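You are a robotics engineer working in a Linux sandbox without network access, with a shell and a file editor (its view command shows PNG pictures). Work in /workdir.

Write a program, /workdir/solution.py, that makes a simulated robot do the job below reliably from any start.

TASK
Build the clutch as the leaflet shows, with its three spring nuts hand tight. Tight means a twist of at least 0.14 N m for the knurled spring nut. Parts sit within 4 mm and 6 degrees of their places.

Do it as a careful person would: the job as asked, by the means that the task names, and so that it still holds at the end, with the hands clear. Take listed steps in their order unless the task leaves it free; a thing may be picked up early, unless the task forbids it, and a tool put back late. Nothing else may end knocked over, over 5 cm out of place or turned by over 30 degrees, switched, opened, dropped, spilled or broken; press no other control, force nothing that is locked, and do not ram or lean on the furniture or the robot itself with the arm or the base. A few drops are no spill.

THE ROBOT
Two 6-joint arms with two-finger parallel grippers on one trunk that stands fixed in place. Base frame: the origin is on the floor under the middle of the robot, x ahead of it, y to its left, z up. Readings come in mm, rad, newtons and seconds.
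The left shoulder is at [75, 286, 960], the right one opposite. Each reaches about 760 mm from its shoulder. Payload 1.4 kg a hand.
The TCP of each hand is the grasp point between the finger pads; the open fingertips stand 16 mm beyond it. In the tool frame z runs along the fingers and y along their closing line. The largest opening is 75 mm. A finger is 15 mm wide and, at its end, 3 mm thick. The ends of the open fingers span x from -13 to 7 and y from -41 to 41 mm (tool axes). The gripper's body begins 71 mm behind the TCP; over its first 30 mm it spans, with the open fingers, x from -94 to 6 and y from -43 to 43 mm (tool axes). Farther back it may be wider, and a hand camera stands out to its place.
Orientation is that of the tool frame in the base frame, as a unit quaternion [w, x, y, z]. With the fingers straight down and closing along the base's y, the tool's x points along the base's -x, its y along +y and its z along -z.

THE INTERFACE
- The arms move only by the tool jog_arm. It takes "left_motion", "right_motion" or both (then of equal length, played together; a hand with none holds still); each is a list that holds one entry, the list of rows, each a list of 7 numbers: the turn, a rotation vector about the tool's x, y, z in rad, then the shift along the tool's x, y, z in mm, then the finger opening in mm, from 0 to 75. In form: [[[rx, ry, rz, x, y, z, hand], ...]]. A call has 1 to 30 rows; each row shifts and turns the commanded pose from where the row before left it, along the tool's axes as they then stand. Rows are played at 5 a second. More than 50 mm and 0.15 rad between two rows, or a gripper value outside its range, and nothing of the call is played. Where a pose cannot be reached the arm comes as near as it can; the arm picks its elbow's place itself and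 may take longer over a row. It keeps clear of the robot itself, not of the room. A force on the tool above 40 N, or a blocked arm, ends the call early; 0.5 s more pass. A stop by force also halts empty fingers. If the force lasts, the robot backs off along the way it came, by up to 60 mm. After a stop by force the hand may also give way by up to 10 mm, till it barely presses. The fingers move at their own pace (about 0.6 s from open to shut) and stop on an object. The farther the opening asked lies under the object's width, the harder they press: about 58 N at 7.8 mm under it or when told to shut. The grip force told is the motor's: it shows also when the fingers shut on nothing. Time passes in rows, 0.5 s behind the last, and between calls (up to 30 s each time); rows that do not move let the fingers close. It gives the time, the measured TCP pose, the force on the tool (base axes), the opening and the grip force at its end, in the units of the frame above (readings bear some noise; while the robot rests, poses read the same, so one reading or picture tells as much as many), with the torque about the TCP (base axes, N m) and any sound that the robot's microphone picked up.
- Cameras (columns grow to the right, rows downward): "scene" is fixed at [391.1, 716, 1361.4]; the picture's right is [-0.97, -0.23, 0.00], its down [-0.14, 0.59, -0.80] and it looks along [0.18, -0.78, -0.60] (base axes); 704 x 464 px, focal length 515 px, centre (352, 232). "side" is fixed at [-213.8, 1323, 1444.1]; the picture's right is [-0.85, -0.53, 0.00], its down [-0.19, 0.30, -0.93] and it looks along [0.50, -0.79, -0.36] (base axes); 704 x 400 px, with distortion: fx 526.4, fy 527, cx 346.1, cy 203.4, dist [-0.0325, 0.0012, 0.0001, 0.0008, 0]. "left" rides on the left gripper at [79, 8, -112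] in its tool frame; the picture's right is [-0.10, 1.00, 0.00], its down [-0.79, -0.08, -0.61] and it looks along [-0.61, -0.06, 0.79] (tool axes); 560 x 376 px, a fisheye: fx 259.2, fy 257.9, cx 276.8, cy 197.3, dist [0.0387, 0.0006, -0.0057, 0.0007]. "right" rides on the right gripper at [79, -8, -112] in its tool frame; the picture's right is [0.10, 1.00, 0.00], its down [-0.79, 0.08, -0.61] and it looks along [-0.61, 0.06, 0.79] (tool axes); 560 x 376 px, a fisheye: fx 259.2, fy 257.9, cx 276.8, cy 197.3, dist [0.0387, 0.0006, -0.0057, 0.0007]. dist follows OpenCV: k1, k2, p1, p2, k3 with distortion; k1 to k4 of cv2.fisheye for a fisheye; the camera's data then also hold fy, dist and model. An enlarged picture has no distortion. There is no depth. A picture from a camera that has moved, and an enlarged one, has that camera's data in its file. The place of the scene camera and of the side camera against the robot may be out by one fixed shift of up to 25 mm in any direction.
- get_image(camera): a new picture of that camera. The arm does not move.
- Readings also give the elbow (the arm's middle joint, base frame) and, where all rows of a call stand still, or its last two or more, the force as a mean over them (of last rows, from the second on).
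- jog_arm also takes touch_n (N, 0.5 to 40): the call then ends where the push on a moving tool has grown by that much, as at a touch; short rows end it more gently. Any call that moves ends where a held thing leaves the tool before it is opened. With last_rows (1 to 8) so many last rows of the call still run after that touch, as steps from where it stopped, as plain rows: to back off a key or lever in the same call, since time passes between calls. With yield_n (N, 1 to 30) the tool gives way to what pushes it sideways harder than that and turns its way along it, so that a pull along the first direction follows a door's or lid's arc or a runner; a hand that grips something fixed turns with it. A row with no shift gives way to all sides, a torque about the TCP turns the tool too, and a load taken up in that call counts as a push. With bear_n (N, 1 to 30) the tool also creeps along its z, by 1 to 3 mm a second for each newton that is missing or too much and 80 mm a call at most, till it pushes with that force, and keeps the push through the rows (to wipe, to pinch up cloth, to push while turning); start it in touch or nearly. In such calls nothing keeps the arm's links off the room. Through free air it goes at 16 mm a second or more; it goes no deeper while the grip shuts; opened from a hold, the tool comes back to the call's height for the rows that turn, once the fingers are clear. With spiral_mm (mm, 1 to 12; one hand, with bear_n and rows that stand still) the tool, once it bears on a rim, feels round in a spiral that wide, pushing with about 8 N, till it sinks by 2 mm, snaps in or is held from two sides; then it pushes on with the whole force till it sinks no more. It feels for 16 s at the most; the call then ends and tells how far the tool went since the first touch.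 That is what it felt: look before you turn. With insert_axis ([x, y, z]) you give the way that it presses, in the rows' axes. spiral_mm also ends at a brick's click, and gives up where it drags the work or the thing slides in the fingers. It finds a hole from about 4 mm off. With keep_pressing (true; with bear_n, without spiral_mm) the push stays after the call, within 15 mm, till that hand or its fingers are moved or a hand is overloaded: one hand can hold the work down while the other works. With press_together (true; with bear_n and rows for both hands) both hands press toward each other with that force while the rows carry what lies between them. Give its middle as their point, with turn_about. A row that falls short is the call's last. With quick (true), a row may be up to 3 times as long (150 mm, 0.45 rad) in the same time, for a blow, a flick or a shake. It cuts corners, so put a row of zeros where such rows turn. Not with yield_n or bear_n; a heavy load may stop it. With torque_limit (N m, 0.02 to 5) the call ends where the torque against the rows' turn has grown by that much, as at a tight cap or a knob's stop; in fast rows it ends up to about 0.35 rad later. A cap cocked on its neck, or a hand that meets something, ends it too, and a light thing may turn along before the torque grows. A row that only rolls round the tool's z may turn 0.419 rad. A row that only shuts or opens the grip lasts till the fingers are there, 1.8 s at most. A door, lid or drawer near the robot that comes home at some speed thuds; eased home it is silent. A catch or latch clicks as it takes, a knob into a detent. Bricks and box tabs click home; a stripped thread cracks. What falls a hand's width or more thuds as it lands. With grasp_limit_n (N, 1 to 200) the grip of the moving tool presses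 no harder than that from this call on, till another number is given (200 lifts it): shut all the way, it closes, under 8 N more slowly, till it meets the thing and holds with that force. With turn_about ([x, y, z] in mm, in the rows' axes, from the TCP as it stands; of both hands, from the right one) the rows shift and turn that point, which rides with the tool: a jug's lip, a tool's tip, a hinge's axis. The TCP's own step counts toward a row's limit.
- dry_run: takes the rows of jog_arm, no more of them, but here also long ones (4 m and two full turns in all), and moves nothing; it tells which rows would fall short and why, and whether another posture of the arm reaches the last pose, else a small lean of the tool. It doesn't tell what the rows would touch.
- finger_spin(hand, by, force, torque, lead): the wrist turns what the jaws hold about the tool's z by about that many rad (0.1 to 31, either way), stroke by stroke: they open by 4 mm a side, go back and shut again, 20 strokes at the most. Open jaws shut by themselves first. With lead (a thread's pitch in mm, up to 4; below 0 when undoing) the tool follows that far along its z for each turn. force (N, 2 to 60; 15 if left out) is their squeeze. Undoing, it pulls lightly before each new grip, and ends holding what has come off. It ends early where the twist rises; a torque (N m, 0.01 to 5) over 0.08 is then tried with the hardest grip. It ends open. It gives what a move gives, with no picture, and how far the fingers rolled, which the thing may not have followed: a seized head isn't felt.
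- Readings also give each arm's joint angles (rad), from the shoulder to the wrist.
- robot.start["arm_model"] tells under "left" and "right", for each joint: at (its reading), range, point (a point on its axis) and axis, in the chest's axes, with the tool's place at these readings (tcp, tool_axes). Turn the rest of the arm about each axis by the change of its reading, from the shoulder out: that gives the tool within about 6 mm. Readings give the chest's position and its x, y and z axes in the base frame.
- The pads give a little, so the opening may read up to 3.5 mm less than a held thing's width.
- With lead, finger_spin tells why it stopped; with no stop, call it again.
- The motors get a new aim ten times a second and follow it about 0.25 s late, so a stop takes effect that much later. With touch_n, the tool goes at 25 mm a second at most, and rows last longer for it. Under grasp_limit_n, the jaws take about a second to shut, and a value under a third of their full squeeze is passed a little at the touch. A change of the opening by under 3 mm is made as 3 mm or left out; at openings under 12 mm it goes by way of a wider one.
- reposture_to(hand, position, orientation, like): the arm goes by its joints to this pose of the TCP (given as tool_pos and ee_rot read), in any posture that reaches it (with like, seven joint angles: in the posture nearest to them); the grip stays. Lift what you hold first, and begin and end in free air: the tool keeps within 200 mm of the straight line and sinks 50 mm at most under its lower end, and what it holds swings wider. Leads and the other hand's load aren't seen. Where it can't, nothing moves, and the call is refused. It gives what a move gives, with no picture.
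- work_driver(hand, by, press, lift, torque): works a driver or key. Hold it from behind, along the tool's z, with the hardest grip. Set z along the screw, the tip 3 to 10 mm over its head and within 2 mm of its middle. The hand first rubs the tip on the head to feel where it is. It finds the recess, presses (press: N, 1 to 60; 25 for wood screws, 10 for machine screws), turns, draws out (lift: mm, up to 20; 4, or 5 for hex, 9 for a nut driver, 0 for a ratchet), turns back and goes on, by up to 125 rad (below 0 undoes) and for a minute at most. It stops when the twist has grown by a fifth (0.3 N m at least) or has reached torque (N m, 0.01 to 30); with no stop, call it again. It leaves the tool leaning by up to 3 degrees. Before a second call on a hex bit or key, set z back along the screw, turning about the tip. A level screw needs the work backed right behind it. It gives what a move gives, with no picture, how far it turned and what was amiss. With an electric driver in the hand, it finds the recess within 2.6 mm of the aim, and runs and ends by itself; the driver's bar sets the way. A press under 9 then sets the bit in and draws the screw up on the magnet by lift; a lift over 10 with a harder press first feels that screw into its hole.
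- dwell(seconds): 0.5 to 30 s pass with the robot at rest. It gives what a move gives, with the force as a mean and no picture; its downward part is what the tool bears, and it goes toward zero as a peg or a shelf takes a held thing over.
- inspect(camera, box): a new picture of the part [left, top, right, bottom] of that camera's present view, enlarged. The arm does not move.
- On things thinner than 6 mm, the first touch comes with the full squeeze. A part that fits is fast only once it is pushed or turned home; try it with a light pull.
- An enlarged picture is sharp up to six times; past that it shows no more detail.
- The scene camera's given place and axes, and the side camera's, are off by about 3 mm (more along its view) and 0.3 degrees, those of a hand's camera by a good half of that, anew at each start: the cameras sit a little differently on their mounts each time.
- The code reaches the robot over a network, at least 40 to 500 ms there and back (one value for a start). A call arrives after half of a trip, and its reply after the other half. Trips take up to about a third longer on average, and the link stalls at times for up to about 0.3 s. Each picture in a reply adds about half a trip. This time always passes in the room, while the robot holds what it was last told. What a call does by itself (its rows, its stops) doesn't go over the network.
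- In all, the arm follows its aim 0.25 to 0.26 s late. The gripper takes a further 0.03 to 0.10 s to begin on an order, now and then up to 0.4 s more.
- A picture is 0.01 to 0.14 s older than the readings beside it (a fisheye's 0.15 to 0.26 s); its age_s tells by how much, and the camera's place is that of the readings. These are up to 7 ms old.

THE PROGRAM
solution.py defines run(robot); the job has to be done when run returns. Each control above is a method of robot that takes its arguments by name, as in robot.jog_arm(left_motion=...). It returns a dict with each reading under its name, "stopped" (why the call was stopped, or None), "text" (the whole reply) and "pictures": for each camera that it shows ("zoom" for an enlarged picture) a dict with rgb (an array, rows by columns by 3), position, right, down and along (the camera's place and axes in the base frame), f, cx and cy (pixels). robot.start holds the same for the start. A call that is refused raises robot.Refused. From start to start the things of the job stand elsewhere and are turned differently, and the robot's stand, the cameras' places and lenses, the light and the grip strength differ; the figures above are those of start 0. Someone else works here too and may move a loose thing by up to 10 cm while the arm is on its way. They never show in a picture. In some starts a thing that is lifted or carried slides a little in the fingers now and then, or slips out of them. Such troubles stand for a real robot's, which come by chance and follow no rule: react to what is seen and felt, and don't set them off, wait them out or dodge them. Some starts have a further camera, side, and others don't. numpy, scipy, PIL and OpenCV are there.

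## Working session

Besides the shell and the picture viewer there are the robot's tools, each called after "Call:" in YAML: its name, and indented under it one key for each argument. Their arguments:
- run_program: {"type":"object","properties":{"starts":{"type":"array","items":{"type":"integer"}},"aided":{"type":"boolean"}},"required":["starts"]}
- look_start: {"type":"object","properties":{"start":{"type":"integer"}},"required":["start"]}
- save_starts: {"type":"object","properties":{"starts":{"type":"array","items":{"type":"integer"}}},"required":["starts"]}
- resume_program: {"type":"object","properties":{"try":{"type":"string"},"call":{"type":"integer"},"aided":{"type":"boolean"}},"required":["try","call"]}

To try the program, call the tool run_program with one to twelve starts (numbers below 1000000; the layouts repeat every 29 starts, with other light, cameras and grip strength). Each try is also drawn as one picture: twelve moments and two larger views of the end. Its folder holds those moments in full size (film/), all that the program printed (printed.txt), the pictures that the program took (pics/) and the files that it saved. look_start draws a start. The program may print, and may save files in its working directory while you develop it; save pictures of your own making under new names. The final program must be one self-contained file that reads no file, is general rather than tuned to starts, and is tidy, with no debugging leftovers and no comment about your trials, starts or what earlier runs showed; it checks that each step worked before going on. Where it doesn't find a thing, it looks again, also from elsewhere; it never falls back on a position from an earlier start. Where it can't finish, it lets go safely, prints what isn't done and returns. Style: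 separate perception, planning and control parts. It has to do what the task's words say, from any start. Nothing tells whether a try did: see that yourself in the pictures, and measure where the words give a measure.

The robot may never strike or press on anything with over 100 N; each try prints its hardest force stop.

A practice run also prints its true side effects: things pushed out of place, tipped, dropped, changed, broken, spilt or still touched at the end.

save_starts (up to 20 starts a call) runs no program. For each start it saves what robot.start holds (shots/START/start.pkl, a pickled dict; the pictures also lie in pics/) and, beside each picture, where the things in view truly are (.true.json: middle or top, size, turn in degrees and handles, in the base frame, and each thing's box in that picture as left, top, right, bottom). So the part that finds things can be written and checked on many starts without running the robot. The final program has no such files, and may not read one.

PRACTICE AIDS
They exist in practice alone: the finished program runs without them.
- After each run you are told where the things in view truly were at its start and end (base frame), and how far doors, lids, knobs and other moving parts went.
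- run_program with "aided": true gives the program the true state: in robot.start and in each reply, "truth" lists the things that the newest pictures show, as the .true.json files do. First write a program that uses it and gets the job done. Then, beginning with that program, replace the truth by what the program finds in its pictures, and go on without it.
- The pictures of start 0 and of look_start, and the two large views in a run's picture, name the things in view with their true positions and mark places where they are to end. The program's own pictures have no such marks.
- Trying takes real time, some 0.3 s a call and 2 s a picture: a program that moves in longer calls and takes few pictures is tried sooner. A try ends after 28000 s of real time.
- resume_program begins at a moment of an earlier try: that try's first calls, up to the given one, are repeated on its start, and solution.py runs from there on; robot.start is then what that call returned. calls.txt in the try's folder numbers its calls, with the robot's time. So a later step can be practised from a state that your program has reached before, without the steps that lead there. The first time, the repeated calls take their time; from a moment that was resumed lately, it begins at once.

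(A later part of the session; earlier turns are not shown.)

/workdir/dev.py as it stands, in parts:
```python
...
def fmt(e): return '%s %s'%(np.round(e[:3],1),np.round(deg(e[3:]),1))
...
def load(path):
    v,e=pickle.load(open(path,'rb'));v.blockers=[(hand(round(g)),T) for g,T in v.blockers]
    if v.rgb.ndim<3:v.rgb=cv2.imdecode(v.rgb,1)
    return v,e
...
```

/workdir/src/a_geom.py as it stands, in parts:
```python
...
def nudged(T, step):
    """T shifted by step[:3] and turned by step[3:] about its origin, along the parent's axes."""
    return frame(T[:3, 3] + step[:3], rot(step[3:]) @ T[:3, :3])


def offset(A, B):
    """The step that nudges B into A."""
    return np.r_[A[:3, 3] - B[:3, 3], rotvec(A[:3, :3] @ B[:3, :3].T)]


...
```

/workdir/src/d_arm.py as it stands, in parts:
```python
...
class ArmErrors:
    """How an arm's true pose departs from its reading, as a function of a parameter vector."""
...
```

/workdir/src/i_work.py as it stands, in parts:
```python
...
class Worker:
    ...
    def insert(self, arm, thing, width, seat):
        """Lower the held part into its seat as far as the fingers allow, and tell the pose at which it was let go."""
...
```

```bash
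cd /workdir && cat src/c_vision.py src/d_arm.py
```

```text
from b_shapes import *


# ======================================================================================
# PERCEPTION 1: cameras, and fitting a model's edges to a picture
# ======================================================================================
def sample(image, pixels):
    """Bilinear values of an image at an array of pixel coordinates."""
    grid = (pixels.reshape(pixels.shape[0], -1, 2) - 0.5).astype(np.float32)
    values = cv2.remap(image, grid, None, cv2.INTER_LINEAR, borderMode=cv2.BORDER_REPLICATE)
    return values.reshape(pixels.shape[:-1] + image.shape[2:])


class View:
    """A picture with its lens, the pose that was read for it and the pose that it is believed to have."""

    def __init__(self, camera, picture):
        self.camera = camera
        self.rgb = picture["rgb"]
        self.size = np.array(self.rgb.shape[1::-1])
        axes = np.array([picture["right"], picture["down"], picture["along"]]).T
        self.read_pose = frame(picture["position"], Rotation.from_matrix(axes).as_matrix())
        self.pose = self.read_pose
        self.focal = np.array([picture["f"], picture.get("fy", picture["f"])])
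        self.centre = np.array([picture["cx"], picture["cy"]])
        self.model, self.dist = picture.get("model"), picture.get("dist")
        self.blockers = []
        self.cache = {}

    @property
    def eye(self):
        return self.pose[:3, 3]

    def project(self, points, pose=None):
        q = apply(inv(self.pose if pose is None else pose), points)
        if self.model == "fisheye":
            r = np.maximum(np.hypot(q[..., 0], q[..., 1]), 1e-9)
            t = np.arctan2(r, q[..., 2])
            xy = q[..., :2] * (t * np.polyval(np.r_[self.dist[3::-1], 1], t * t) / r)[..., None]
        else:
            xy = q[..., :2] / np.maximum(q[..., 2:], 1e-3)
            if self.model:
                r2 = np.minimum((xy * xy).sum(-1, keepdims=True), 4.0)
                xy = xy * (1 + r2 * (self.dist[0] + r2 * self.dist[1]))
        return xy * self.focal + self.centre

    def ground(self, pixel, height):
        """The point at a height (or at each of some heights) that shows at a pixel of an enlarged picture."""
        ray = self.pose[:3, :3] @ np.r_[(pixel - self.centre) / self.focal, 1.0]
        return self.eye + np.multiply.outer((height - self.eye[2]) / min(ray[2], -0.05), ray)

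    def covers(self, pixels, border=3):
        return ((pixels > border) & (pixels < self.size - border)).all(-1)

    def scale_at(self, point):
        """Pixels per mm at a point."""
        return self.focal[0] / max(float((point - self.eye) @ self.pose[:3, 2]), 20.0)

    def gradients(self, blur):
        if blur not in self.cache:
            image = np.log(cv2.GaussianBlur(self.rgb.astype(np.float32), (0, 0), blur) + 25)
            self.cache[blur] = [cv2.Sobel(image, cv2.CV_32F, *order, scale=blur / 8) for order in ((1, 0), (0, 1))]
        return self.cache[blur]

    def orientations(self, spread):
        """Edge directions as doubled-angle vectors, evened out for contrast and then spread."""
        key = ("orientations", spread)
        if key not in self.cache:
            gx, gy = self.gradients(1.5)
            xx, yy, xy = (gx * gx).sum(2), (gy * gy).sum(2), (gx * gy).sum(2)
            level = cv2.GaussianBlur(np.sqrt(xx + yy), (0, 0), 4.5) + 0.015
            field = np.dstack([xx - yy, 2 * xy]) / (xx + yy + level ** 2)[..., None]
            self.cache[key] = cv2.GaussianBlur(field, (0, 0), spread)
        return self.cache[key]

    def hidden(self, points, blockers=()):
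        out = np.zeros(len(points), bool)
        for shape, pose in (*self.blockers, *blockers):
            back = inv(pose)
            out[~out] = shape.hides(apply(back, points[~out]), apply(back, self.eye))
        return out

    def shows(self, points, share=1.0):
        """Whether that share of some points is in the picture and not behind a hand."""
        return np.mean(self.covers(self.project(points)) & ~self.hidden(points)) >= share

    def outline(self, shape, pose, blockers=(), coarse_only=False):
        """The visible edge points of a shape with their tangents, in the shape's frame."""
        points, tangents, coarse = shape.edges(apply(inv(pose), self.eye))
        world = apply(pose, points)
        across = np.linalg.norm(np.cross(tangents @ pose[:3, :3].T, unit(world - self.eye)), axis=1)
        seen = self.covers(self.project(world)) & (across > 0.25) & (coarse | (not coarse_only))
        seen[seen] = ~self.hidden(world[seen], [(shape, pose), *blockers])
        return points[seen], tangents[seen]

    def trace(self, points, tangents, pose):
        """Pixels and image normals of edge points."""
        pixels = self.project(apply(pose, points))
        along = unit(self.project(apply(pose, points + 0.1 * tangents)) - pixels)
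        return pixels, np.c_[-along[:, 1], along[:, 0]]

    def edge_candidates(self, pixels, normals, reach, blur):
        """For each point the offsets and strengths of the four best edges along its normal."""
        step = max(1.0, 0.7 * blur)
        offsets = np.arange(-int(reach / step) - 1, int(reach / step) + 2) * step
        gx, gy = (sample(g, pixels[:, None] + normals[:, None] * offsets[:, None]) for g in self.gradients(blur))
        across = ((gx * normals[:, :1, None] + gy * normals[:, 1:, None]) ** 2).sum(2)
        agreement = across / ((gx * gx + gy * gy).sum(2) + 1e-9)
        e = np.sqrt(across)
        before, here, after = e[:, :-2], e[:, 1:-1], e[:, 2:]
        strength = ((here > before) & (here >= after)) * here ** 2 / (here ** 2 + 0.025 ** 2) * agreement[:, 1:-1] ** 4
        refined = offsets[1:-1] + step * np.clip(0.5 * (before - after) / np.minimum(before - 2 * here + after, -1e-9),
                                                 -0.5, 0.5)
        best = np.argsort(-strength, 1)[:, :4]
        return np.take_along_axis(refined, best, 1), np.take_along_axis(strength, best, 1)


class Fit:
    """A fitted pose, the share of its edges that were found, their count and the information that they give."""

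    def __init__(self, pose, quality=0.0, count=0, information=np.zeros((6, 6)), surprise=0.0, pull=np.zeros(6)):
        self.pose, self.quality, self.count = pose, quality, count
        self.information, self.surprise, self.pull = information, surprise, pull

    @property
    def score(self):
        return self.quality - 0.002 * self.surprise


def spread(shift, turn_deg, R=np.eye(3)):
    """A pose covariance from standard deviations along and about the axes R."""
    sigma = np.r_[np.broadcast_to(shift, 3), rad(np.broadcast_to(turn_deg, 3))]
    axes = np.kron(np.eye(2), R)
    return axes @ np.diag(sigma ** 2) @ axes.T


def lever(arm):
    """Maps a small motion about one point to the same motion about that point plus arm."""
    L = np.eye(6)
    L[:3, 3:] = -skew(arm)
    return L


def slide(view, shape, pose, reach_mm, blockers=()):
    """The pose shifted across the line of sight to where the shape's main edges match best, and how well."""
    points, tangents = view.outline(shape, pose, blockers, coarse_only=True)
    if len(points) < 12:
        return pose, 0.0
    pixels, n = view.trace(points, tangents, pose)
    scale = view.scale_at(apply(pose, points.mean(0)))
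    reach = int(min(reach_mm * scale, 260)) + 1
    cells = pixels.astype(int)
    low, high = cells.min(0), cells.max(0) + 1
    pattern = np.zeros((high[1] - low[1], high[0] - low[0], 2), np.float32)
    np.add.at(pattern, tuple((cells - low).T[::-1]), np.c_[n[:, 0] ** 2 - n[:, 1] ** 2, 2 * n[:, 0] * n[:, 1]])
    field = cv2.copyMakeBorder(view.orientations(3.0), *[reach] * 4, cv2.BORDER_CONSTANT)
    match = cv2.matchTemplate(field[low[1]:high[1] + 2 * reach, low[0]:high[0] + 2 * reach], pattern, cv2.TM_CCORR)
    move = np.array(cv2.minMaxLoc(match)[3]) - reach
    return shifted(pose, view.pose[:3, :2] @ move / scale), float(match.max()) / len(points)


WIDE = ((20, 2.5, 8.0), (10, 1.5, 4.0), (6, 1.2, 2.2), (4, 1.2, 1.3))
NARROW = WIDE[1:]


def refine(views, shape, pose, prior, covariance, blockers=(), stages=NARROW):
    """Robust least squares on the distances from the shape's edges to the edges in one or more views."""
    stiffness = np.linalg.inv(covariance)
    for stage, (reach, blur, sigma) in enumerate(stages):
        if stage in (0, len(stages) - 1):
            outlines = [view.outline(shape, pose, blockers) for view in views]
        rows, offsets, strengths = [], [], []
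        for view, (points, tangents) in zip(views, outlines):
            if len(points):
                pixels, normals = view.trace(points, tangents, pose)
                world = apply(pose, points)
                slope = np.stack([((view.project(world + 0.01 * e) - pixels) * normals).sum(1) for e in np.eye(3)], 1)
                rows.append(100 * np.c_[slope, np.cross(world - pose[:3, 3], slope)])
                found = view.edge_candidates(pixels, normals, reach, blur)
                offsets.append(found[0])
                strengths.append(found[1])
        if sum(map(len, rows)) < 15:
            return Fit(pose)
        J, offsets, strengths = np.vstack(rows), np.vstack(offsets), np.vstack(strengths)
        step, to_prior = np.zeros(6), offset(prior, pose)
        for _ in range(10):
            miss = offsets - (J @ step)[:, None]
            pull = strengths * np.exp(-0.5 * (miss / sigma) ** 2)
            total = pull.sum(1)
            weight = total / (total + 0.15)
            information = (J.T * weight) @ J / (3 * sigma ** 2)
            gradient = J.T @ ((pull * miss).sum(1) / (total + 0.15)) / (3 * sigma ** 2)
            step += np.linalg.solve(information + stiffness, gradient + stiffness @ (to_prior - step))
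        pose = nudged(pose, step)
    away = offset(pose, prior)
    return Fit(pose, float(weight.mean()), len(weight), information, float(away @ stiffness @ away), stiffness @ away)


def locate(view, shape, prior, covariance, blockers=(), guesses=None, good=1.0):
    """The best fit of a shape in a view, tried from its expected pose or from several guesses."""
    reach = 3 * np.sqrt(np.linalg.eigvalsh(covariance[:3, :3])[-1])
    best = Fit(prior)
    for guess in guesses or [prior]:
        starts = [guess]
        slid = slide(view, shape, guess, reach, blockers)[0]
        if norm(slid[:3, 3] - guess[:3, 3]) * view.scale_at(guess[:3, 3]) > 3:
            starts.insert(0, slid)
        for start, stages in itertools.product(starts, (NARROW, WIDE)):
            fit = refine([view], shape, start, prior, covariance, blockers, stages)
            if fit.score > best.score:
                best = fit
            if best.score > good:
                break
        if best.score > good:
            break
    return polish(view, shape, best, prior, covariance, blockers)


def polish(view, shape, fit, prior, covariance, blockers):
    """The best of a fit and its lookalikes."""
    if not fit.count:
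        return fit
    end_on = shape is SPRING and SPRING.end_on(apply(inv(fit.pose), view.eye))
    starts = [fit.pose] + ([] if end_on else shape.lookalikes(fit.pose))
    return max((refine([view], shape, start, prior, covariance, blockers, NARROW[1:]) for start in starts),
               key=lambda other: other.score)


def scan(view, shape, centre, half, yaws, count=3):
    """The level poses around a centre at which a shape's main edges match best, the best first."""
    scale = view.scale_at(centre)
    step = max(3.0, 2.5 / scale)
    field = view.orientations(round(0.7 * step * scale))
    shifts = np.stack(np.meshgrid(*(np.arange(-h, h + 1, step) for h in half), [0.0]), -1).reshape(-1, 3)
    scores = np.zeros((len(yaws), len(shifts)))
    for row, yaw in zip(scores, yaws):
        pose = frame(centre, rot_z(yaw))
        eye = apply(inv(pose), view.eye)
        points, tangents, coarse = shape.edges(eye)
        chosen = np.flatnonzero(coarse & ~shape.hides(points, eye))
        chosen = chosen[np.linspace(0, len(chosen) - 1, 110).astype(int)]
        for first in range(0, len(shifts), 500):
            world = apply(pose, points[chosen]) + shifts[first:first + 500, None]
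            pixels = view.project(world)
            u, v = np.moveaxis(unit(view.project(world + tangents[chosen] @ pose[:3, :3].T) - pixels), -1, 0)
            found = sample(field, pixels)
            agreement = found[..., 0] * (v * v - u * u) - found[..., 1] * 2 * u * v
            row[first:first + 500] = (agreement * view.covers(pixels)).mean(1)
    poses = []
    for _ in range(count):
        which, where = np.unravel_index(scores.argmax(), scores.shape)
        poses.append(frame(centre + shifts[where], rot_z(yaws[which])))
        scores[:, np.linalg.norm(shifts - shifts[where], axis=1) < 50.0] = -1
    return poses


def ribs_offset(view, pose):
    """How far the middle of a nut's ribs lies above the nut's own middle; the plain collar is at its underside."""
    eye = apply(inv(pose), view.eye)
    if np.hypot(*eye[:2]) < 0.6 * norm(eye):
        return 0.0
    around = np.arctan2(eye[1], eye[0]) + rad(np.arange(-52.5, 52.5, 1.5))
    heights = np.linspace(-1.0, NUT.height + 1.0, 61)
    points = apply(pose, np.array([[polar(9.2, a, z) for a in around] for z in heights]))
    usable = ~view.hidden(points[::10].reshape(-1, 3)).reshape(-1, len(around)).any(0)
    if usable.sum() < 25:
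        return 0.0
    shade = np.log(sample(view.rgb[..., 1].astype(np.float32), view.project(points[:, usable])) + 10)
    waves = (shade - cv2.blur(shade, (11, 1))) @ (np.exp(24j * around[usable]) * np.hanning(usable.sum()))
    typical = waves[15:46].mean()
    ribbed = np.clip(2 * (waves / typical).real - 0.5, 0, 1)
    return float(ribbed @ heights / ribbed.sum() - NUT.height / 2)
from c_vision import *


# ======================================================================================
# ARM MODEL: kinematics, and a filter that learns how the readings err
# ======================================================================================
MOVING_JOINTS = [0, 1, 3, 4, 5, 6]


class Kinematics:
    def __init__(self, model, chest):
        self.home = np.array(model["at"])[MOVING_JOINTS]
        self.limits = np.array(model["range"])[MOVING_JOINTS].T
        self.points = apply(chest, np.array(model["point"])[MOVING_JOINTS])
        self.axes = unit(np.array(model["axis"])[MOVING_JOINTS]) @ chest[:3, :3].T
        self.tool = chest @ frame(model["tcp"], Rotation.from_matrix(np.array(model["tool_axes"]).T).as_matrix())
        self.base = self.points[0]
        mirrored = np.sign(self.axes[0, 2])
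        self.signs = np.array([mirrored, 1, 1, 1, mirrored, mirrored])
        outward, roll_axis = np.cross(self.axes[1], UP), mirrored * self.axes[5]
        wrist = self.points[5] + roll_axis * ((self.points[4] - self.points[5]) @ roll_axis)
        self.wrist, self.roll_axis = apply(inv(self.tool), wrist), roll_axis @ self.tool[:3, :3]
        self.shoulder = np.array([(self.points[1] - self.base) @ outward, self.points[1][2]])
        self.links = [norm(b - a) for a, b in zip(self.points[1:4], [*self.points[2:4], wrist])]
        self.zero = self.home - self.angles(self.tool)[0]

    def chain(self, q):
        """The tool's pose with each joint's axis and a point on it."""
        R, t = np.eye(3), np.zeros(3)
        axes, points = np.empty((6, 3)), np.empty((6, 3))
        for i in range(6):
            axes[i], points[i] = R @ self.axes[i], R @ self.points[i] + t
            R = R @ rot(self.axes[i] * (q[i] - self.home[i]))
            t = points[i] - R @ self.points[i]
        return frame(t, R) @ self.tool, axes, points

    def forward(self, q):
        return self.chain(q)[0]

    def jacobian(self, q):
        T, axes, points = self.chain(q)
        return T, np.vstack([np.cross(axes, T[:3, 3] - points).T, axes.T])

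    def angles(self, poses):
        """The angles between the links for tool poses, and the length that the arm has to spare."""
        R = poses[..., :3, :3]
        wrist, roll_axis = R @ self.wrist + poses[..., :3, 3], R @ self.roll_axis
        away = wrist - self.base
        azimuth = np.arctan2(away[..., 1], away[..., 0])
        outward = np.stack([np.cos(azimuth), np.sin(azimuth), 0 * azimuth], -1)
        side = np.cross(UP, outward)
        lean = np.arctan2(-(roll_axis * outward).sum(-1), -roll_axis[..., 2]) + np.pi
        upper, fore, last = self.links
        r = np.hypot(away[..., 0], away[..., 1]) - self.shoulder[0] - last * np.sin(lean)
        z = wrist[..., 2] - self.shoulder[1] - last * np.cos(lean)
        span = np.hypot(r, z)
        bend = np.arccos(np.clip((span ** 2 - upper ** 2 - fore ** 2) / (2 * upper * fore), -1, 1))
        rise = np.arctan2(r, z) - np.arctan2(fore * np.sin(bend), upper + fore * np.cos(bend))
        yaw_axis = unit(np.cross(side, roll_axis))
        roll = np.arctan2((np.cross(yaw_axis, R[..., 0]) * roll_axis).sum(-1), (yaw_axis * R[..., 0]).sum(-1))
        yaw = -np.arcsin(np.clip((roll_axis * side).sum(-1), -1, 1))
        angles = np.stack([azimuth, rise, bend, wrap(lean - rise - bend), yaw, roll], -1)
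        return angles * self.signs, upper + fore - span

    def solve(self, poses):
        """Joint angles for tool poses, and the length to spare (below zero where the arm is too short)."""
        angles, spare = self.angles(poses)
        return angles + self.zero, spare

    def margin(self, q, spare):
        """How far (rad) postures are from a joint's stop or from the stretched arm."""
        return np.minimum(np.minimum(q - self.limits[0], self.limits[1] - q).min(-1), spare / 150.0)

    def skeleton(self, q):
        """Points along the links and the gripper."""
        T, _, points = self.chain(q)
        path = [*points[1:4], *apply(T, [self.wrist, (-44, 0, -80), (0, 0, 0), (0, 0, -110), (85, 0, -115)])]
        return np.vstack([np.linspace(a, b, 5) for a, b in zip(path, path[1:])])


class ArmErrors:
    """How an arm's true pose departs from its reading, as a function of a parameter vector."""

    JOINT, SAG, GAIN, PLAY, BASE, TOOL, MOUNT, LOCAL = (slice(6 * i, 6 * i + 6) for i in range(8))
    SIGMA = np.r_[rad([0.7, 0.8, 1.0, 3.5, 2.5, 3.0]), rad([0.01, 0.6, 0.6, 1.5, 1.0, 0.01]), rad([0.4] * 6),
                  rad([0.1, 0.01, 0.01, 0.02, 0.08, 0.1]), [9, 7, 6], rad([0.4] * 3), [2.5] * 3, rad([0.2, 0.2, 0.5]),
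                  [2.2] * 3, rad([0.15] * 3), [0.6] * 3, rad([0.12] * 3)]
    TYPICAL = np.array([0.5, 0.6, 1.3, 0.7, 1.57, 0.0])
    TYPICAL_LOAD = np.array([0.0, -1.8, -1.1, -0.3, 0.0, 0.0])

    def __init__(self, kinematics):
        self.kinematics = kinematics
        self.posture = None

    def slack(self, x, q):
        """Roughly, the true joint angles less their readings."""
        return x[self.JOINT] + x[self.GAIN] * (q - self.TYPICAL) + x[self.SAG] * self.TYPICAL_LOAD

    def tool(self, x, q, read):
        if self.posture is None or (self.posture[0] != q).any():
            nominal, J = self.kinematics.jacobian(q)
            weight_arm = nominal[:3, :3] @ [-44.0, 0.0, -120.0]
            self.posture = q.copy(), inv(nominal), (J[2] + weight_arm[1] * J[3] - weight_arm[0] * J[4]) / 300.0
        _, back, load = self.posture
        bent = q + x[self.JOINT] + x[self.PLAY] + x[self.SAG] * load + x[self.GAIN] * (q - self.TYPICAL)
        T = self.kinematics.forward(bent) @ back @ read @ nudged(np.eye(4), x[self.TOOL])
        T = shifted(turned(T, x[self.BASE][3:], self.kinematics.base), x[self.BASE][:3])
        return nudged(T, x[self.LOCAL])


class Estimator:
    """A Kalman filter over the errors of the arms and cameras, and the poses of the fixtures and of one part."""

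    FIXED_SIGMA = np.r_[[14.0] * 3, rad([0.35] * 3)]
    THINGS = (BASKET.name, PLATE_TRAY.name, PARTS_TRAY.name, "part")

    def __init__(self, kinematics):
        self.errors = {name: ArmErrors(k) for name, k in kinematics.items()}
        sigmas = {"left": ArmErrors.SIGMA, "right": ArmErrors.SIGMA, "scene": self.FIXED_SIGMA,
                  "side": self.FIXED_SIGMA, **{thing: np.ones(6) for thing in self.THINGS}}
        ends = np.cumsum([len(s) for s in sigmas.values()])
        self.index = {name: np.arange(end - len(s), end) for (name, s), end in zip(sigmas.items(), ends)}
        self.x = np.zeros(ends[-1])
        self.P = np.diag(np.concatenate(list(sigmas.values())) ** 2)
        self.reference = {thing: np.eye(4) for thing in self.THINGS}
        self.holder = None

    def state(self, name, x=None):
        return (self.x if x is None else x)[self.index[name]]

    def tool(self, name, q, read, x=None):
        return self.errors[name].tool(self.state(name, x), q, read)

    def mount(self, name, nominal, x=None):
        return nudged(nominal, self.state(name, x)[ArmErrors.MOUNT])

    def camera(self, view, x=None):
        if view.camera in self.errors:
            return self.tool(view.camera, view.q, view.read_tool, x) @ self.mount(view.camera, view.mount, x)
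        return nudged(view.read_pose, self.state(view.camera, x))

    def local(self, thing, x=None):
        """A thing's pose in the room or, for a held part, in the tool's frame."""
        return nudged(self.reference[thing], self.state(thing, x))

    def pose(self, thing, x=None):
        if thing == "part" and self.holder:
            return self.tool(self.holder.name, self.holder.q, self.holder.read, x) @ self.local(thing, x)
        return self.local(thing, x)

    def sources(self, thing):
        return {thing, self.holder.name} if thing == "part" and self.holder else {thing}

    def jacobian(self, function, names):
        """How a pose that depends on the named groups of states moves and turns with them."""
        H, here = np.zeros((6, len(self.x))), function(self.x)
        for i in np.concatenate([self.index[name] for name in names]):
            x = self.x.copy()
            x[i] += 1e-5
            H[:, i] = small_offset(function(x), here) * 1e5
        return H

    def sighting(self, view, expected, names):
        """How the pose at which a thing shows in a view changes with the states."""
        held_still = self.camera(view)
        return self.jacobian(lambda x: held_still @ inv(self.camera(view, x)) @ expected(x), {view.camera, *names})

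    def doubt(self, view, thing):
        """The covariance of the pose at which a tracked thing, or a thing at a given pose, will show in a view."""
        if isinstance(thing, str):
            H = self.sighting(view, lambda x: self.pose(thing, x), self.sources(thing))
        else:
            H = self.sighting(view, lambda x: thing, ())
        return H @ self.P @ H.T

    def track(self, thing, pose, covariance):
        index = self.index[thing]
        self.reference[thing], self.x[index] = pose, 0.0
        self.P[index] = self.P[:, index] = 0.0
        self.loosen(thing, covariance)
        if thing == "part":
            self.holder = None

    def loosen(self, thing, covariance):
        self.P[np.ix_(self.index[thing], self.index[thing])] += covariance

    def hand_over(self, arm):
        """From now on the part rides with an arm, or (None) stays where it is."""
        index, names = self.index["part"], self.sources("part") | ({arm.name} if arm else set())

        def anew(x):
            pose = self.pose("part", x)
            return inv(self.tool(arm.name, arm.q, arm.read, x)) @ pose if arm else pose
        F = np.eye(len(self.x))
        F[index] = self.jacobian(anew, names)
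        self.reference["part"], self.holder = anew(self.x), arm
        self.x[index] = 0.0
        self.P = F @ self.P @ F.T

    def travelled(self, name, distance, joint_travel):
        """An arm's local error fades as it moves, and the play in a joint shifts as that joint turns."""
        for group, kept in ((ArmErrors.LOCAL, np.full(6, np.exp(-distance / 150.0))),
                            (ArmErrors.PLAY, np.exp(-np.abs(joint_travel) / rad(0.25)))):
            index = self.index[name][group]
            self.x[index] *= kept
            self.P[index] *= kept[:, None]
            self.P[:, index] *= kept
            self.P[index, index] += (1 - kept ** 2) * ArmErrors.SIGMA[group] ** 2

    def absorb(self, view, fit, expected, names, slack, gate=np.inf):
        """Learn from a fit that should have had the expected pose, unless it is too far off; view and fit follow."""
        spread_of_fit = np.linalg.inv(fit.information + np.diag([1e-3] * 3 + [3.0] * 3))
        relative = inv(view.pose) @ fit.pose
        pull = np.clip(spread_of_fit @ fit.pull, *np.outer([-1, 1], [5, 5, 5, 0.1, 0.1, 0.1]))
        start = self.x.copy()
        for _ in range(2):
            H = self.sighting(view, expected, names)
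            innovation = offset(self.camera(view) @ relative, expected(self.x)) + pull + H @ (self.x - start)
            weight = np.linalg.inv(H @ self.P @ H.T + spread_of_fit + slack)
            self.last_surprise = innovation @ weight @ innovation  # DEV
            if innovation @ weight @ innovation > gate:
                self.x = start
                return False
            gain = self.P @ H.T @ weight
            self.x = start + gain @ innovation
            if np.abs(innovation[:3]).max() < 3 and np.abs(innovation[3:]).max() < 0.015:
                break
        self.P = self.P - gain @ H @ self.P
        self.P = (self.P + self.P.T) / 2
        view.pose = self.camera(view)
        fit.pose = view.pose @ relative
        return True

    def see(self, view, thing, shape, fit, gate=np.inf):
        """Learn from a fit of a tracked thing. A small thing tells little about its distance and its lean."""
        sight = fit.pose[:3, 3] - view.eye
        blur = max(0.08, 0.35 / view.scale_at(fit.pose[:3, 3])) / min(shape.radius, 70.0)
        slack = spread(0.1, deg(blur))
        slack[:3, :3] += max(blur, 0.02 * (shape.radius < 30)) ** 2 * np.outer(sight, sight)
        if shape is SPRING:
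            slack += spread([0, 0, 1.5], [0, 0, 20], fit.pose[:3, :3])
        if not shape.period:
            self.reference[thing] = self.reference[thing] @ frame(R=rot_z(yaw_of(inv(self.pose(thing)) @ fit.pose)))
        return self.absorb(view, fit, lambda x: self.pose(thing, x), self.sources(thing), slack, gate)

    def see_fingers(self, view, fit):
        self.absorb(view, fit, lambda x: self.tool(view.camera, view.q, view.read_tool, x), (), spread(0.1, 0.1))
```

```bash
cd /workdir && cat tmp/batch130.py; cat dev.py; cat tmp/main_solution.py
```

```text
import sys,glob;sys.path.insert(0,'/workdir');sys.path.insert(0,'/workdir/src')
import dev,pickle
from j_job import *
from scipy.optimize import least_squares
st=sys.argv[1];D=f'/workdir/runs/026_start{st}'
job=dev.restore(D+'/cp/15.pkl');E=job.rig.estimator
try:obs=pickle.load(open(f'/workdir/tmp/obs{st}.pkl','rb'))
except:
    obs=[]
    for f in sorted(glob.glob(D+'/views/*wide.pkl')+glob.glob(D+'/views/seated*.pkl')):
        v,e=dev.load(f)
        if v.camera!='right':continue
        sol=[(dev.SH[s],p) for s,p in e['solids']]
        for S,p in sol[:3]:
            if (S is BASKET)!=('seated' in f) or S is PLATE_TRAY:continue
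            fit=locate(v,S,p,spread(8,1.5),[x for x in sol if x[0] is not S],good=.62)
            if fit.quality>.58 and fit.count>150:obs.append((f.split('/')[-1],S.name,v.q,v.read_tool,v.mount,inv(v.pose)@fit.pose,fit.information,v.pose))
    pickle.dump(obs,open(f'/workdir/tmp/obs{st}.pkl','wb'))
err=E.errors['right'];S=ArmErrors.SIGMA
free=np.r_[0:18,24:42]
def res(p,show=False):
    x=np.zeros(48);x[free]=p[:len(free)]*S[free];tr=nudged(E.pose(PARTS_TRAY.name),np.r_[p[-3:-1]*5,0,0,0,p[-1]*.02])
    r=[p]
    for f,n,q,read,mount,rel,info,vp in obs:
        cam=err.tool(x,q,read)@nudged(mount,x[ArmErrors.MOUNT])
        d=offset(cam@rel,tr if 'tray' in n else E.pose(n))
        C=np.linalg.inv(info+np.diag([1e-3]*3+[3.]*3))+spread(1.0,.15)
        r.append(np.linalg.cholesky(np.linalg.inv(C)).T@d)
        if show:print(f[:14],dev.fmt(d),np.round(deg(q)),'%.0f'%(r[-1]@r[-1]))
    if show:
        for k in('JOINT','SAG','GAIN'):print(k,deg(x[getattr(ArmErrors,k)]),deg(E.state('right')[getattr(ArmErrors,k)]))
        for k in('BASE','TOOL','MOUNT'):print(k,dev.fmt(x[getattr(ArmErrors,k)]),dev.fmt(E.state('right')[getattr(ArmErrors,k)]))
    return np.concatenate(r)
s=least_squares(res,np.r_[E.state('right')[free]/S[free],0,0,0]);print(len(obs),2*s.cost,s.x@s.x);res(s.x,True)
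"""development helpers (not part of the solution)"""
import sys,pickle,json,time,os
sys.path.insert(0,'/workdir/src')
from d_arm import *
cv2.setNumThreads(1)
np.set_printoptions(precision=2,suppress=True,linewidth=200)
_log=None;CLOCK=[0.0];CALLS=[0]
def log(*a):
    global _log
    if os.getcwd()=='/workdir':
        if os.environ.get('V'):print(*[('%.2f'%x if isinstance(x,float) else x) for x in a])
        return
    if _log is None: _log=open('log.txt','w')
    print('%4d c%d'%(CLOCK[0],CALLS[0]),*[('%.2f'%x if isinstance(x,float) else x) for x in a],file=_log,flush=True)
def fmt(e): return '%s %s'%(np.round(e[:3],1),np.round(deg(e[3:]),1))
def fpose(T): return '%s tilt %.1f yaw %.1f'%(np.round(T[:3,3],1),deg(tilt_of(T)),deg(yaw_of(T)))
def draw(v,items,scale=1,blockers=(),gamma=.7):
    im=cv2.resize((255*(v.rgb[...,::-1]/255)**gamma).astype(np.uint8),None,fx=scale,fy=scale,interpolation=cv2.INTER_CUBIC)
    for k,(S,T) in enumerate(items):
        P,Tn=v.outline(S,T,list(blockers)+[x for j,x in enumerate(items) if j!=k])
        if not len(P):continue
        u,n=v.trace(P,Tn,T)
        for a,m in zip(u*scale-.5,n):
            t=np.array([m[1],-m[0]])*1.5;cv2.line(im,tuple(((a-t)*16).astype(int)),tuple(((a+t)*16).astype(int)),[(0,255,0),(255,0,255),(0,255,255),(255,255,0)][k%4],1,cv2.LINE_AA,4)
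    return im
_n=[0]
def snap(name,v,items=(),**k):
    if os.getcwd()=='/workdir':return 0
    _n[0]+=1;os.makedirs('dbg',exist_ok=True);cv2.imwrite(f'dbg/{_n[0]:03d}_{name.replace(" ","_")}.jpg',draw(v,items,**k));return '#%d'%_n[0]
SH={s.name:s for s in(BASKET,FRICTION,STEEL,PRESSURE,LIFTER,CUP,SPRING,NUT,PLATE_TRAY,PARTS_TRAY)}
def keep(name,v,**extra):
    os.makedirs('views',exist_ok=True);c=v.cache;v.cache={};b=v.blockers;v.blockers=[(s.gap,T) for s,T in b]
    rgb=v.rgb;v.rgb=cv2.imencode('.png',rgb)[1];pickle.dump((v,extra),open(f'views/{name}.pkl','wb'));v.cache=c;v.blockers=b;v.rgb=rgb
def load(path):
    v,e=pickle.load(open(path,'rb'));v.blockers=[(hand(round(g)),T) for g,T in v.blockers]
    if v.rgb.ndim<3:v.rgb=cv2.imdecode(v.rgb,1)
    return v,e
def truth_pose(t): return frame([*t['centre'][:2],t['foot_top_z'][0]],rot_z(rad(t['yaw'])))
_KNOWN={'clock','chest position','chest axes'}|{h+'_'+k for h in('left','right') for k in('tool_pos','ee_rot','wrist_force','wrist_torque','finger_gap','grasp_force','joint angles','elbow','mean force')}
def replied(tool,r):
    CALLS[0]+=1;CLOCK[0]=r.get('clock',CLOCK[0])
    if tool in('inspect','get_image'):return
    odd=[l for l in r['text'].split('\n') if l.split(':')[0] not in _KNOWN and 'joints allow' not in l and not l.startswith('truth')]
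    if odd: log('!!',tool,' | '.join(odd)[:400])
ROBOT=[None];TRUTH=[None];TB=[None]
def tell(what,world,thing,pose=None):
    """compare the believed pose of a thing with the truth (aided runs only), in the basket's frame"""
    r=ROBOT[0]
    if r is None or not r.start.get('truth'):return
    if TB[0] is None:TB[0]=truth_pose([t for t in r.start['truth'] if t['name']==BASKET.name][0])
    pose=pose if pose is not None else world.part if thing is world.followed else thing.pose
    mid=thing.shape.middle(pose)-world.basket[:3,3]+TB[0][:3,3]
    ts=[t for t in TRUTH[0] or [] if t['name']==thing.shape.name]
    if what!='before grip':CALLS[0]+=1;ts=[t for t in r.get_image(camera='scene')['truth'] if t['name']==thing.shape.name]
    t=min(ts,key=lambda t:norm(t['centre']-mid),default=None)
    log('  TRUTH',what,t and (np.round(t['centre']-mid,1),'tilt',t['tilt'],'believed %.0f'%deg(tilt_of(pose)),'z',t['foot_top_z'],'yaw',t['yaw']))
_rep=replied;LAST=[None]
def replied(tool,r):
    if r.get('truth'):TRUTH[0]=r['truth']
    if tool=='jog_arm':LAST[0]=r
    _rep(tool,r)

class _P(pickle.Pickler):
    def persistent_id(s,o):
        if o is ROBOT[0]:return('robot',)
        if isinstance(o,Shape) and o.name in SH:return('shape',o.name)
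        if isinstance(o,Hand):return('hand',o.gap)
class _U(pickle.Unpickler):
    def persistent_load(s,p): return ROBOT[0] if p[0]=='robot' else SH[p[1]] if p[0]=='shape' else hand(p[1])
def checkpoint(job,name):
    if os.getcwd()=='/workdir':return
    os.makedirs('cp',exist_ok=True)
    for v in [a.lens for a in job.rig.arms.values()]+list(job.rig.fixed.values()):v.cache={}
    _P(open(f'cp/{name}.pkl','wb')).dump((job,CALLS[0],CLOCK[0],TB[0]));log('CHECKPOINT',name)
def restore(path):
    job,CALLS[0],CLOCK[0],TB[0]=_U(open(path,'rb')).load();return job
import sys; sys.path.insert(0,'/workdir'); sys.path.insert(0,'/workdir/src')
import j_job,dev,time,traceback
def run(robot):
    dev.ROBOT[0]=robot;dev.TRUTH[0]=robot.start.get('truth')
    try:
        if 'arm_model' in robot.start: j_job.run(robot)
        else:
            job=dev.restore(open('/workdir/tmp/resume.txt').read().strip())
            dev.log('RESUMED',dev.CLOCK[0],robot.start['clock'])
            job.assemble()
    except Exception: dev.log('CRASH',traceback.format_exc())
    dev.log('END cpu',time.process_time(),'rss',__import__('resource').getrusage(0).ru_maxrss>>10)
```

```bash
cd /workdir && cat > tmp/mdl0.py <<'E'
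import sys,glob;sys.path.insert(0,'/workdir');sys.path.insert(0,'/workdir/src')
import dev,pickle
from d_arm import *
for st in (121,122,125,126,127,130,133,135,140,141):
    obs,arms,fix,tb=pickle.load(open(f'/workdir/tmp/sight{st}.pkl','rb'))
    print(st,{a:dict(collections.Counter(o[1][:6] for o in obs[a])) for a in obs},type(fix),np.round(tb[:3,3]))
    for a in arms:
        x=arms[a][1];print('  ',a,'J',np.round(deg(x[0:6]),1),'S',np.round(deg(x[6:12]),1),'G',np.round(deg(x[12:18]),1),'B',np.round(x[24:27]),'T',np.round(x[30:33],1))
k=arms['right'][0];print(k.points,k.axes,k.tool,k.home,k.wrist,k.links)
E
python3 tmp/mdl0.py
```

```text
121 {'left': {'clutch': 14, 'plate ': 5}, 'right': {'clutch': 22, 'parts ': 13}} <class 'dict'> [528.   3. 740.]
   left J [-0.2 -0.  -0.2 -1.8 -1.6  4. ] S [ 0.  -0.3  0.2 -1.  -0.3  0. ] G [ 0.1  0.  -0.2 -0.2 -0.3 -0. ] B [-9.  3. -1.] T [-1.1 -0.4 -1.2]
   right J [-0.3  0.3  0.1  1.  -0.1 -1.3] S [ 0.  -0.3 -0.1 -1.1 -0.3  0. ] G [-0.1  0.2  0.2  0.1 -0.4  0. ] B [ 2. -1. -2.] T [-1.3 -0.1 -1.4]
122 {'left': {'clutch': 19, 'plate ': 5}, 'right': {'clutch': 20, 'parts ': 15}} <class 'dict'> [550.  50. 740.]
   left J [-0.6 -0.1  0.2  1.6 -3.2  1.3] S [ 0.  -0.3 -0.1 -0.9 -0.3  0. ] G [ 0.1  0.1 -0.   0.  -0.3  0. ] B [ 3.  5. -2.] T [-2.  -0.4 -0.9]
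   right J [-0.3 -0.3  0.5  1.5 -0.5 -0.2] S [ 0.  -0.5 -0.1 -1.1 -0.  -0. ] G [ 0.   0.2  0.2  0.2 -0.4  0.1] B [ 3. -0. -3.] T [-1.6 -0.2 -1.8]
125 {'left': {'clutch': 22, 'plate ': 13}, 'right': {'clutch': 16, 'parts ': 19}} <class 'dict'> [488. 106. 740.]
   left J [ 0.3  0.3 -0.1  1.2  1.6 -0.7] S [ 0.  -0.2 -0.1 -2.1 -0.3  0. ] G [-0.2  0.2  0.1  0.1 -0.3 -0. ] B [ 7.  2. -3.] T [-1.7  0.1 -1.3]
   right J [-0.2 -0.  -0.4 -1.1 -1.5  1. ] S [ 0.  -0.5 -0.1 -1.7 -0.3 -0. ] G [ 0.   0.   0.2  0.2 -0.4  0. ] B [-2. -0. -0.] T [-1.4  0.  -0.6]
126 {'left': {'clutch': 14, 'plate ': 5}, 'right': {'clutch': 26, 'parts ': 9}} <class 'dict'> [600. -50. 740.]
   left J [-0.2  0.1 -0.1  2.9 -1.2  0.3] S [ 0.  -0.3 -0.1 -1.8 -0.4 -0. ] G [ 0.   0.2  0.1  0.2 -0.2 -0. ] B [ 1.  1. -4.] T [-1.4 -0.2 -0.4]
   right J [ 0.4 -0.4  0.3  1.3  1.7  1.7] S [ 0.  -0.3  0.1 -1.6 -0.5 -0. ] G [-0.   0.3  0.2  0.3 -0.2 -0. ] B [-5. -1. -4.] T [-1.3 -0.1 -1.8]
127 {'left': {'clutch': 23, 'plate ': 8}, 'right': {'clutch': 22, 'parts ': 13}} <class 'dict'> [595.  13. 740.]
   left J [-0.1  0.2  0.1  0.8 -0.5  6.3] S [ 0.  -0.4  0.  -1.2 -0.2 -0. ] G [-0.1  0.1  0.   0.  -0.3 -0. ] B [ 3.  5. -3.] T [-1.1 -0.3 -1.3]
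   right J [ 0.2  0.3  0.7 -2.5  1.1  3.2] S [ 0.  -0.6 -0.1 -0.5 -0.1  0. ] G [-0.1 -0.   0.1  0.1 -0.2 -0. ] B [-8. -2.  2.] T [-1.3  0.  -1.3]
130 {'left': {'clutch': 30, 'plate ': 5}, 'right': {'clutch': 20, 'parts ': 13}} <class 'dict'> [531. 114. 740.]
   left J [ 0.   0.1 -0.1  1.8  0.3 -2.5] S [ 0.  -0.3 -0.  -1.6 -0.2  0. ] G [-0.   0.1  0.1  0.1 -0.3  0. ] B [ 4.  1. -3.] T [-1.5 -0.2 -0.8]
   right J [-0.5 -1.6 -2.7 13.1 -2.7 -1.9] S [ 0.  -2.   0.6  0.5 -1.1  0. ] G [-0.9 -1.4 -0.1 -0.3 -0.9 -0. ] B [17. -6. -5.] T [-2.3  1.5  6. ]
133 {'left': {'clutch': 18, 'plate ': 5}, 'right': {'clutch': 15, 'parts ': 7}} <class 'dict'> [624.   0. 740.]
   left J [ 0.3  0.4  0.2  1.3  1.6 -3.1] S [ 0.  -0.1 -0.1 -1.2 -0.3 -0. ] G [-0.1  0.2  0.   0.  -0.3 -0. ] B [ 7.  0. -1.] T [-1.2  0.1 -0.7]
   right J [-0.2 -0.5  0.4 -1.5 -0.9 -0. ] S [ 0.  -0.5 -0.1 -0.  -0.2 -0. ] G [-0.2  0.2  0.1 -0.1 -0.3  0.1] B [-4.  2. -1.] T [-1.4 -0.2 -0.7]
135 {'left': {'clutch': 9, 'plate ': 5}, 'right': {'clutch': 29, 'parts ': 6}} <class 'dict'> [ 560. -119.  740.]
   left J [ 0.3 -0.1  0.5  3.3  1.8 -2.3] S [ 0.  -0.4 -0.1 -0.8 -0.2 -0. ] G [ 0.  -0.  -0.1 -0.  -0.3 -0.1] B [ 6. -2. -4.] T [-1.6 -0.9  0. ]
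   right J [ 0.3  0.1 -0.5 -1.3  1.1 -0.6] S [ 0.  -0.6 -0.1 -1.3 -0.4 -0. ] G [-0.1  0.1  0.3  0.2 -0.3 -0. ] B [-14.   1.  -0.] T [-1.5 -0.3 -0.2]
140 {'left': {'clutch': 23, 'plate ': 5}, 'right': {'clutch': 23, 'parts ': 12}} <class 'dict'> [508. 110. 740.]
   left J [ 0.3  0.4 -0.3 -3.3  2.4  0.4] S [ 0.  -0.4  0.  -1.5 -0.2  0. ] G [-0.1 -0.1  0.   0.1 -0.3 -0. ] B [-15.   6.   1.] T [-1.6  0.1 -1.2]
   right J [-0.3 -0.2  0.3 -0.6 -2.   2.8] S [ 0.  -0.5  0.1 -1.  -0.5  0. ] G [ 0.   0.1  0.1  0.1 -0.4  0. ] B [2. 1. 0.] T [-1.6 -0.1 -0.9]
141 {'left': {'clutch': 16, 'plate ': 18}, 'right': {'clutch': 17, 'parts ': 14}} <class 'dict'> [648. -47. 740.]
   left J [ 0.4  0.  -0.2  0.8  1.9  2.9] S [ 0.  -0.3 -0.2 -1.1 -0.   0. ] G [-0.   0.1  0.1  0.1 -0.1 -0.1] B [ 0.  0. -3.] T [-1.1 -0.3 -1.1]
   right J [ 0.3 -0.3 -0.2  2.4  1.5 -0.8] S [ 0.  -0.5 -0.3 -0.3 -0.2  0. ] G [-0.2  0.   0.1  0.1 -0.3 -0.1] B [ 5.  1. -3.] T [-1.1 -0.1 -1.1]
[[  59.94 -300.11  919.2 ]
 [  73.74 -314.61  960.1 ]
 [  85.03 -326.62 1223.6 ]
 [ 258.   -509.85 1212.  ]
 [ 285.09 -538.56 1138.  ]
 [ 257.8  -510.05 1102.7 ]] [[ 0.    0.    1.  ]
 [ 0.73  0.69  0.  ]
 [ 0.73  0.69  0.  ]
 [ 0.73  0.69  0.  ]
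 [-0.69  0.73  0.  ]
 [-0.01 -0.01 -1.  ]] [[  -1.     -0.     -0.01  212.9 ]
 [  -0.      1.     -0.01 -510.84]
 [   0.01   -0.01   -1.    971.9 ]
 [   0.      0.      0.      1.  ]] [-0.81  0.06  1.79  1.28  1.58 -0.81] [ -44.06   -0.01 -166.39] [264.0150374505209, 252.24155089913316, 74.00189537394056]
```

```bash
cd /workdir && cat > tmp/mdl1.py <<'E'
import sys,glob;sys.path.insert(0,'/workdir');sys.path.insert(0,'/workdir/src')
import dev,pickle
from d_arm import *
for st,a in ((130,'right'),(140,'left')):
    obs,arms,fix,tb=pickle.load(open(f'/workdir/tmp/sight{st}.pkl','rb'))
    x=arms[a][1];print(st,a,dev.fmt(offset(fix[BASKET.name],tb)))
    for call,n,q,read,mount,rel,info in obs[a][::1 if st==130 else 3]:
        F=fix[n]
        T=F@inv(rel)@inv(nudged(mount,x[ArmErrors.MOUNT]))
        d=offset(T,read);R=read[:3,:3]
        print(call,n[:6],np.round(deg(q)).astype(int),np.round(d[:3],1),np.round(deg(d[3:]),1))
E
python3 tmp/mdl1.py
```

```text
130 right [-2.8  3.6  0. ] [-0.  -0.  -0.1]
23 clutch [43 37 60 52 91  1] [ -7.1 -30.1 -21. ] [-6.4  8.9  2.4]
25 clutch [ 40  44  58  37  81 -18] [-12.4 -25.4 -27.7] [-6.4  8.9  2.6]
27 clutch [ 53  45  65  27 117  34] [ 11.5 -33.4 -35.5] [-8.9  7.9  2.9]
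30 parts  [10 42 49 77 61 90] [-16.9  -7.5  -4.8] [ 0.  10.7  1.9]
40 clutch [13 40 70 63 68 84] [-19.8 -11.   -4. ] [-0.4 10.3  1.3]
41 parts  [13 40 70 63 68 84] [-16.9 -12.   -1.8] [-0.5 10.7  1.6]
52 parts  [-11  41  67  68  69  71] [-18.2   7.    2.8] [3.6 9.6 1.6]
91 clutch [ 31  35  71  26  79 -15] [ -9.6 -20.5 -32.5] [-5.1  9.4  2.5]
110 clutch [ 1  1 99 69 92  2] [-4.2  1.4 -5.9] [ 1.9 10.2  2.2]
134 clutch [ 31  28  74  35  68 -32] [ -7.5 -20.3 -28. ] [-4.7  9.2  2.4]
175 clutch [ 19  31  54  62  58 -54] [-20.4 -13.2 -19.6] [-2.3  9.8  1.8]
239 parts  [ 28  41  62  51  86 -22] [-18.  -20.7 -15.6] [-3.9 10.4  2.3]
258 clutch [ 44  51  61  22  71 -25] [ -8.1 -28.6 -31.6] [-6.8  7.9  2.4]
267 clutch [ 43  54  64  16  69 -27] [ -8.7 -27.6 -31.3] [-6.6  8.   2.4]
285 clutch [45 45 60 31 94  4] [ -5.1 -29.6 -31.5] [-7.5  8.5  2.6]
447 clutch [ 11  38  63  45  58 -52] [-22.4 -11.5 -27.8] [ 0.3 10.2  2. ]
582 clutch [ 52  48  68   9 119  29] [ 12.8 -27.8 -42.1] [-9.4  8.1  3. ]
600 clutch [ 53  47  74   4 119  29] [ 15.9 -28.7 -43.4] [-9.6  8.7  3.1]
605 parts  [  8  15 154 -53  91   2] [ 12.   -3.2 -37.5] [-2.2 10.8  3.1]
618 parts  [10 38 71 59 92  4] [-22.1  -9.1  -1.6] [ 0.4 11.2  1.9]
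659 parts  [  9  13 150 -43  91   1] [  5.4  -3.1 -33. ] [-2.4 11.9  2.8]
689 clutch [ 53  51  62  14 122  28] [ 11.3 -28.7 -40.2] [-9.5  8.1  3. ]
1113 clutch [ 51  45  73   4 112  20] [ 13.6 -27.6 -43.3] [-9.2  7.9  3. ]
1299 clutch [ 51  50  60  18 115  25] [  5.4 -27.9 -39.6] [-9.2  8.2  3. ]
1416 parts  [ 25  29  86  44 115  68] [-10.6 -20.6 -16.8] [-2.7 11.4  2.4]
1419 parts  [ 14  26  91  41  71 -59] [-15.2  -7.7 -14. ] [-1.2 10.3  2.4]
1422 parts  [ 21  -7 134   3  95   5] [  3.6 -15.2 -33.6] [-3.4 10.3  3. ]
1560 clutch [ 24  17  76  46  64 -38] [ -6.4 -15.  -24.6] [-3.4  9.6  2.4]
1562 parts  [14 50 50 69 93 -5] [-29.6  -8.   -1.7] [-0.9 11.4  2. ]
1583 clutch [ 38  50  70  -3  71 -13] [ -2.5 -21.3 -42.4] [-7.6  8.5  2.3]
1706 clutch [ 20  19  78  37  73 -23] [ -7.3 -12.1 -30. ] [-3.2  9.8  2.7]
1711 parts  [ 48  19 103  40 123  76] [ 10.2 -36.7 -11.4] [-6.8 11.   2.7]
1714 parts  [ 23  14 110  33  63 -63] [ -4.8 -15.3 -15. ] [-3.   9.6  2.5]
140 left [1.  7.6 0. ] [-0.   0.   0.6]
7 clutch [24 26 68 70 90  1] [-0.4  1.6  5.7] [ 0.5 -4.2  0.5]
14 plate  [ 10  13  95  79 111 -80] [-0.6  4.2  5.1] [ 1.3 -4.3 -0.3]
82 clutch [ 14  36 100   8  78 -12] [-1.7  5.   8.9] [ 0.5 -3.6  1.3]
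120 clutch [27 44 71 49 87 -1] [0.4 2.1 5. ] [ 0.5 -4.1  0.8]
161 clutch [ 15  44  72  44  78 -22] [-0.   5.5  6.1] [ 1.3 -3.6  1. ]
200 clutch [ 22  24 118  -7  70 -15] [-2.4  5.1 10.5] [ 0.  -3.7  1.9]
512 clutch [ 25  29 105   0  97   7] [-4.2  2.3 12.2] [-0.  -3.2  1.4]
628 clutch [ -3  37  64  63  52 -59] [-1.3  8.7  3.4] [ 2.1 -2.9  0.5]
882 clutch [24 47 63 62 99 44] [1.2 3.  3.3] [ 0.8 -4.2  0.4]
1027 clutch [ 27  47  66  49 110  44] [-0.2  2.   7.5] [ 0.5 -4.1  0.9]
```

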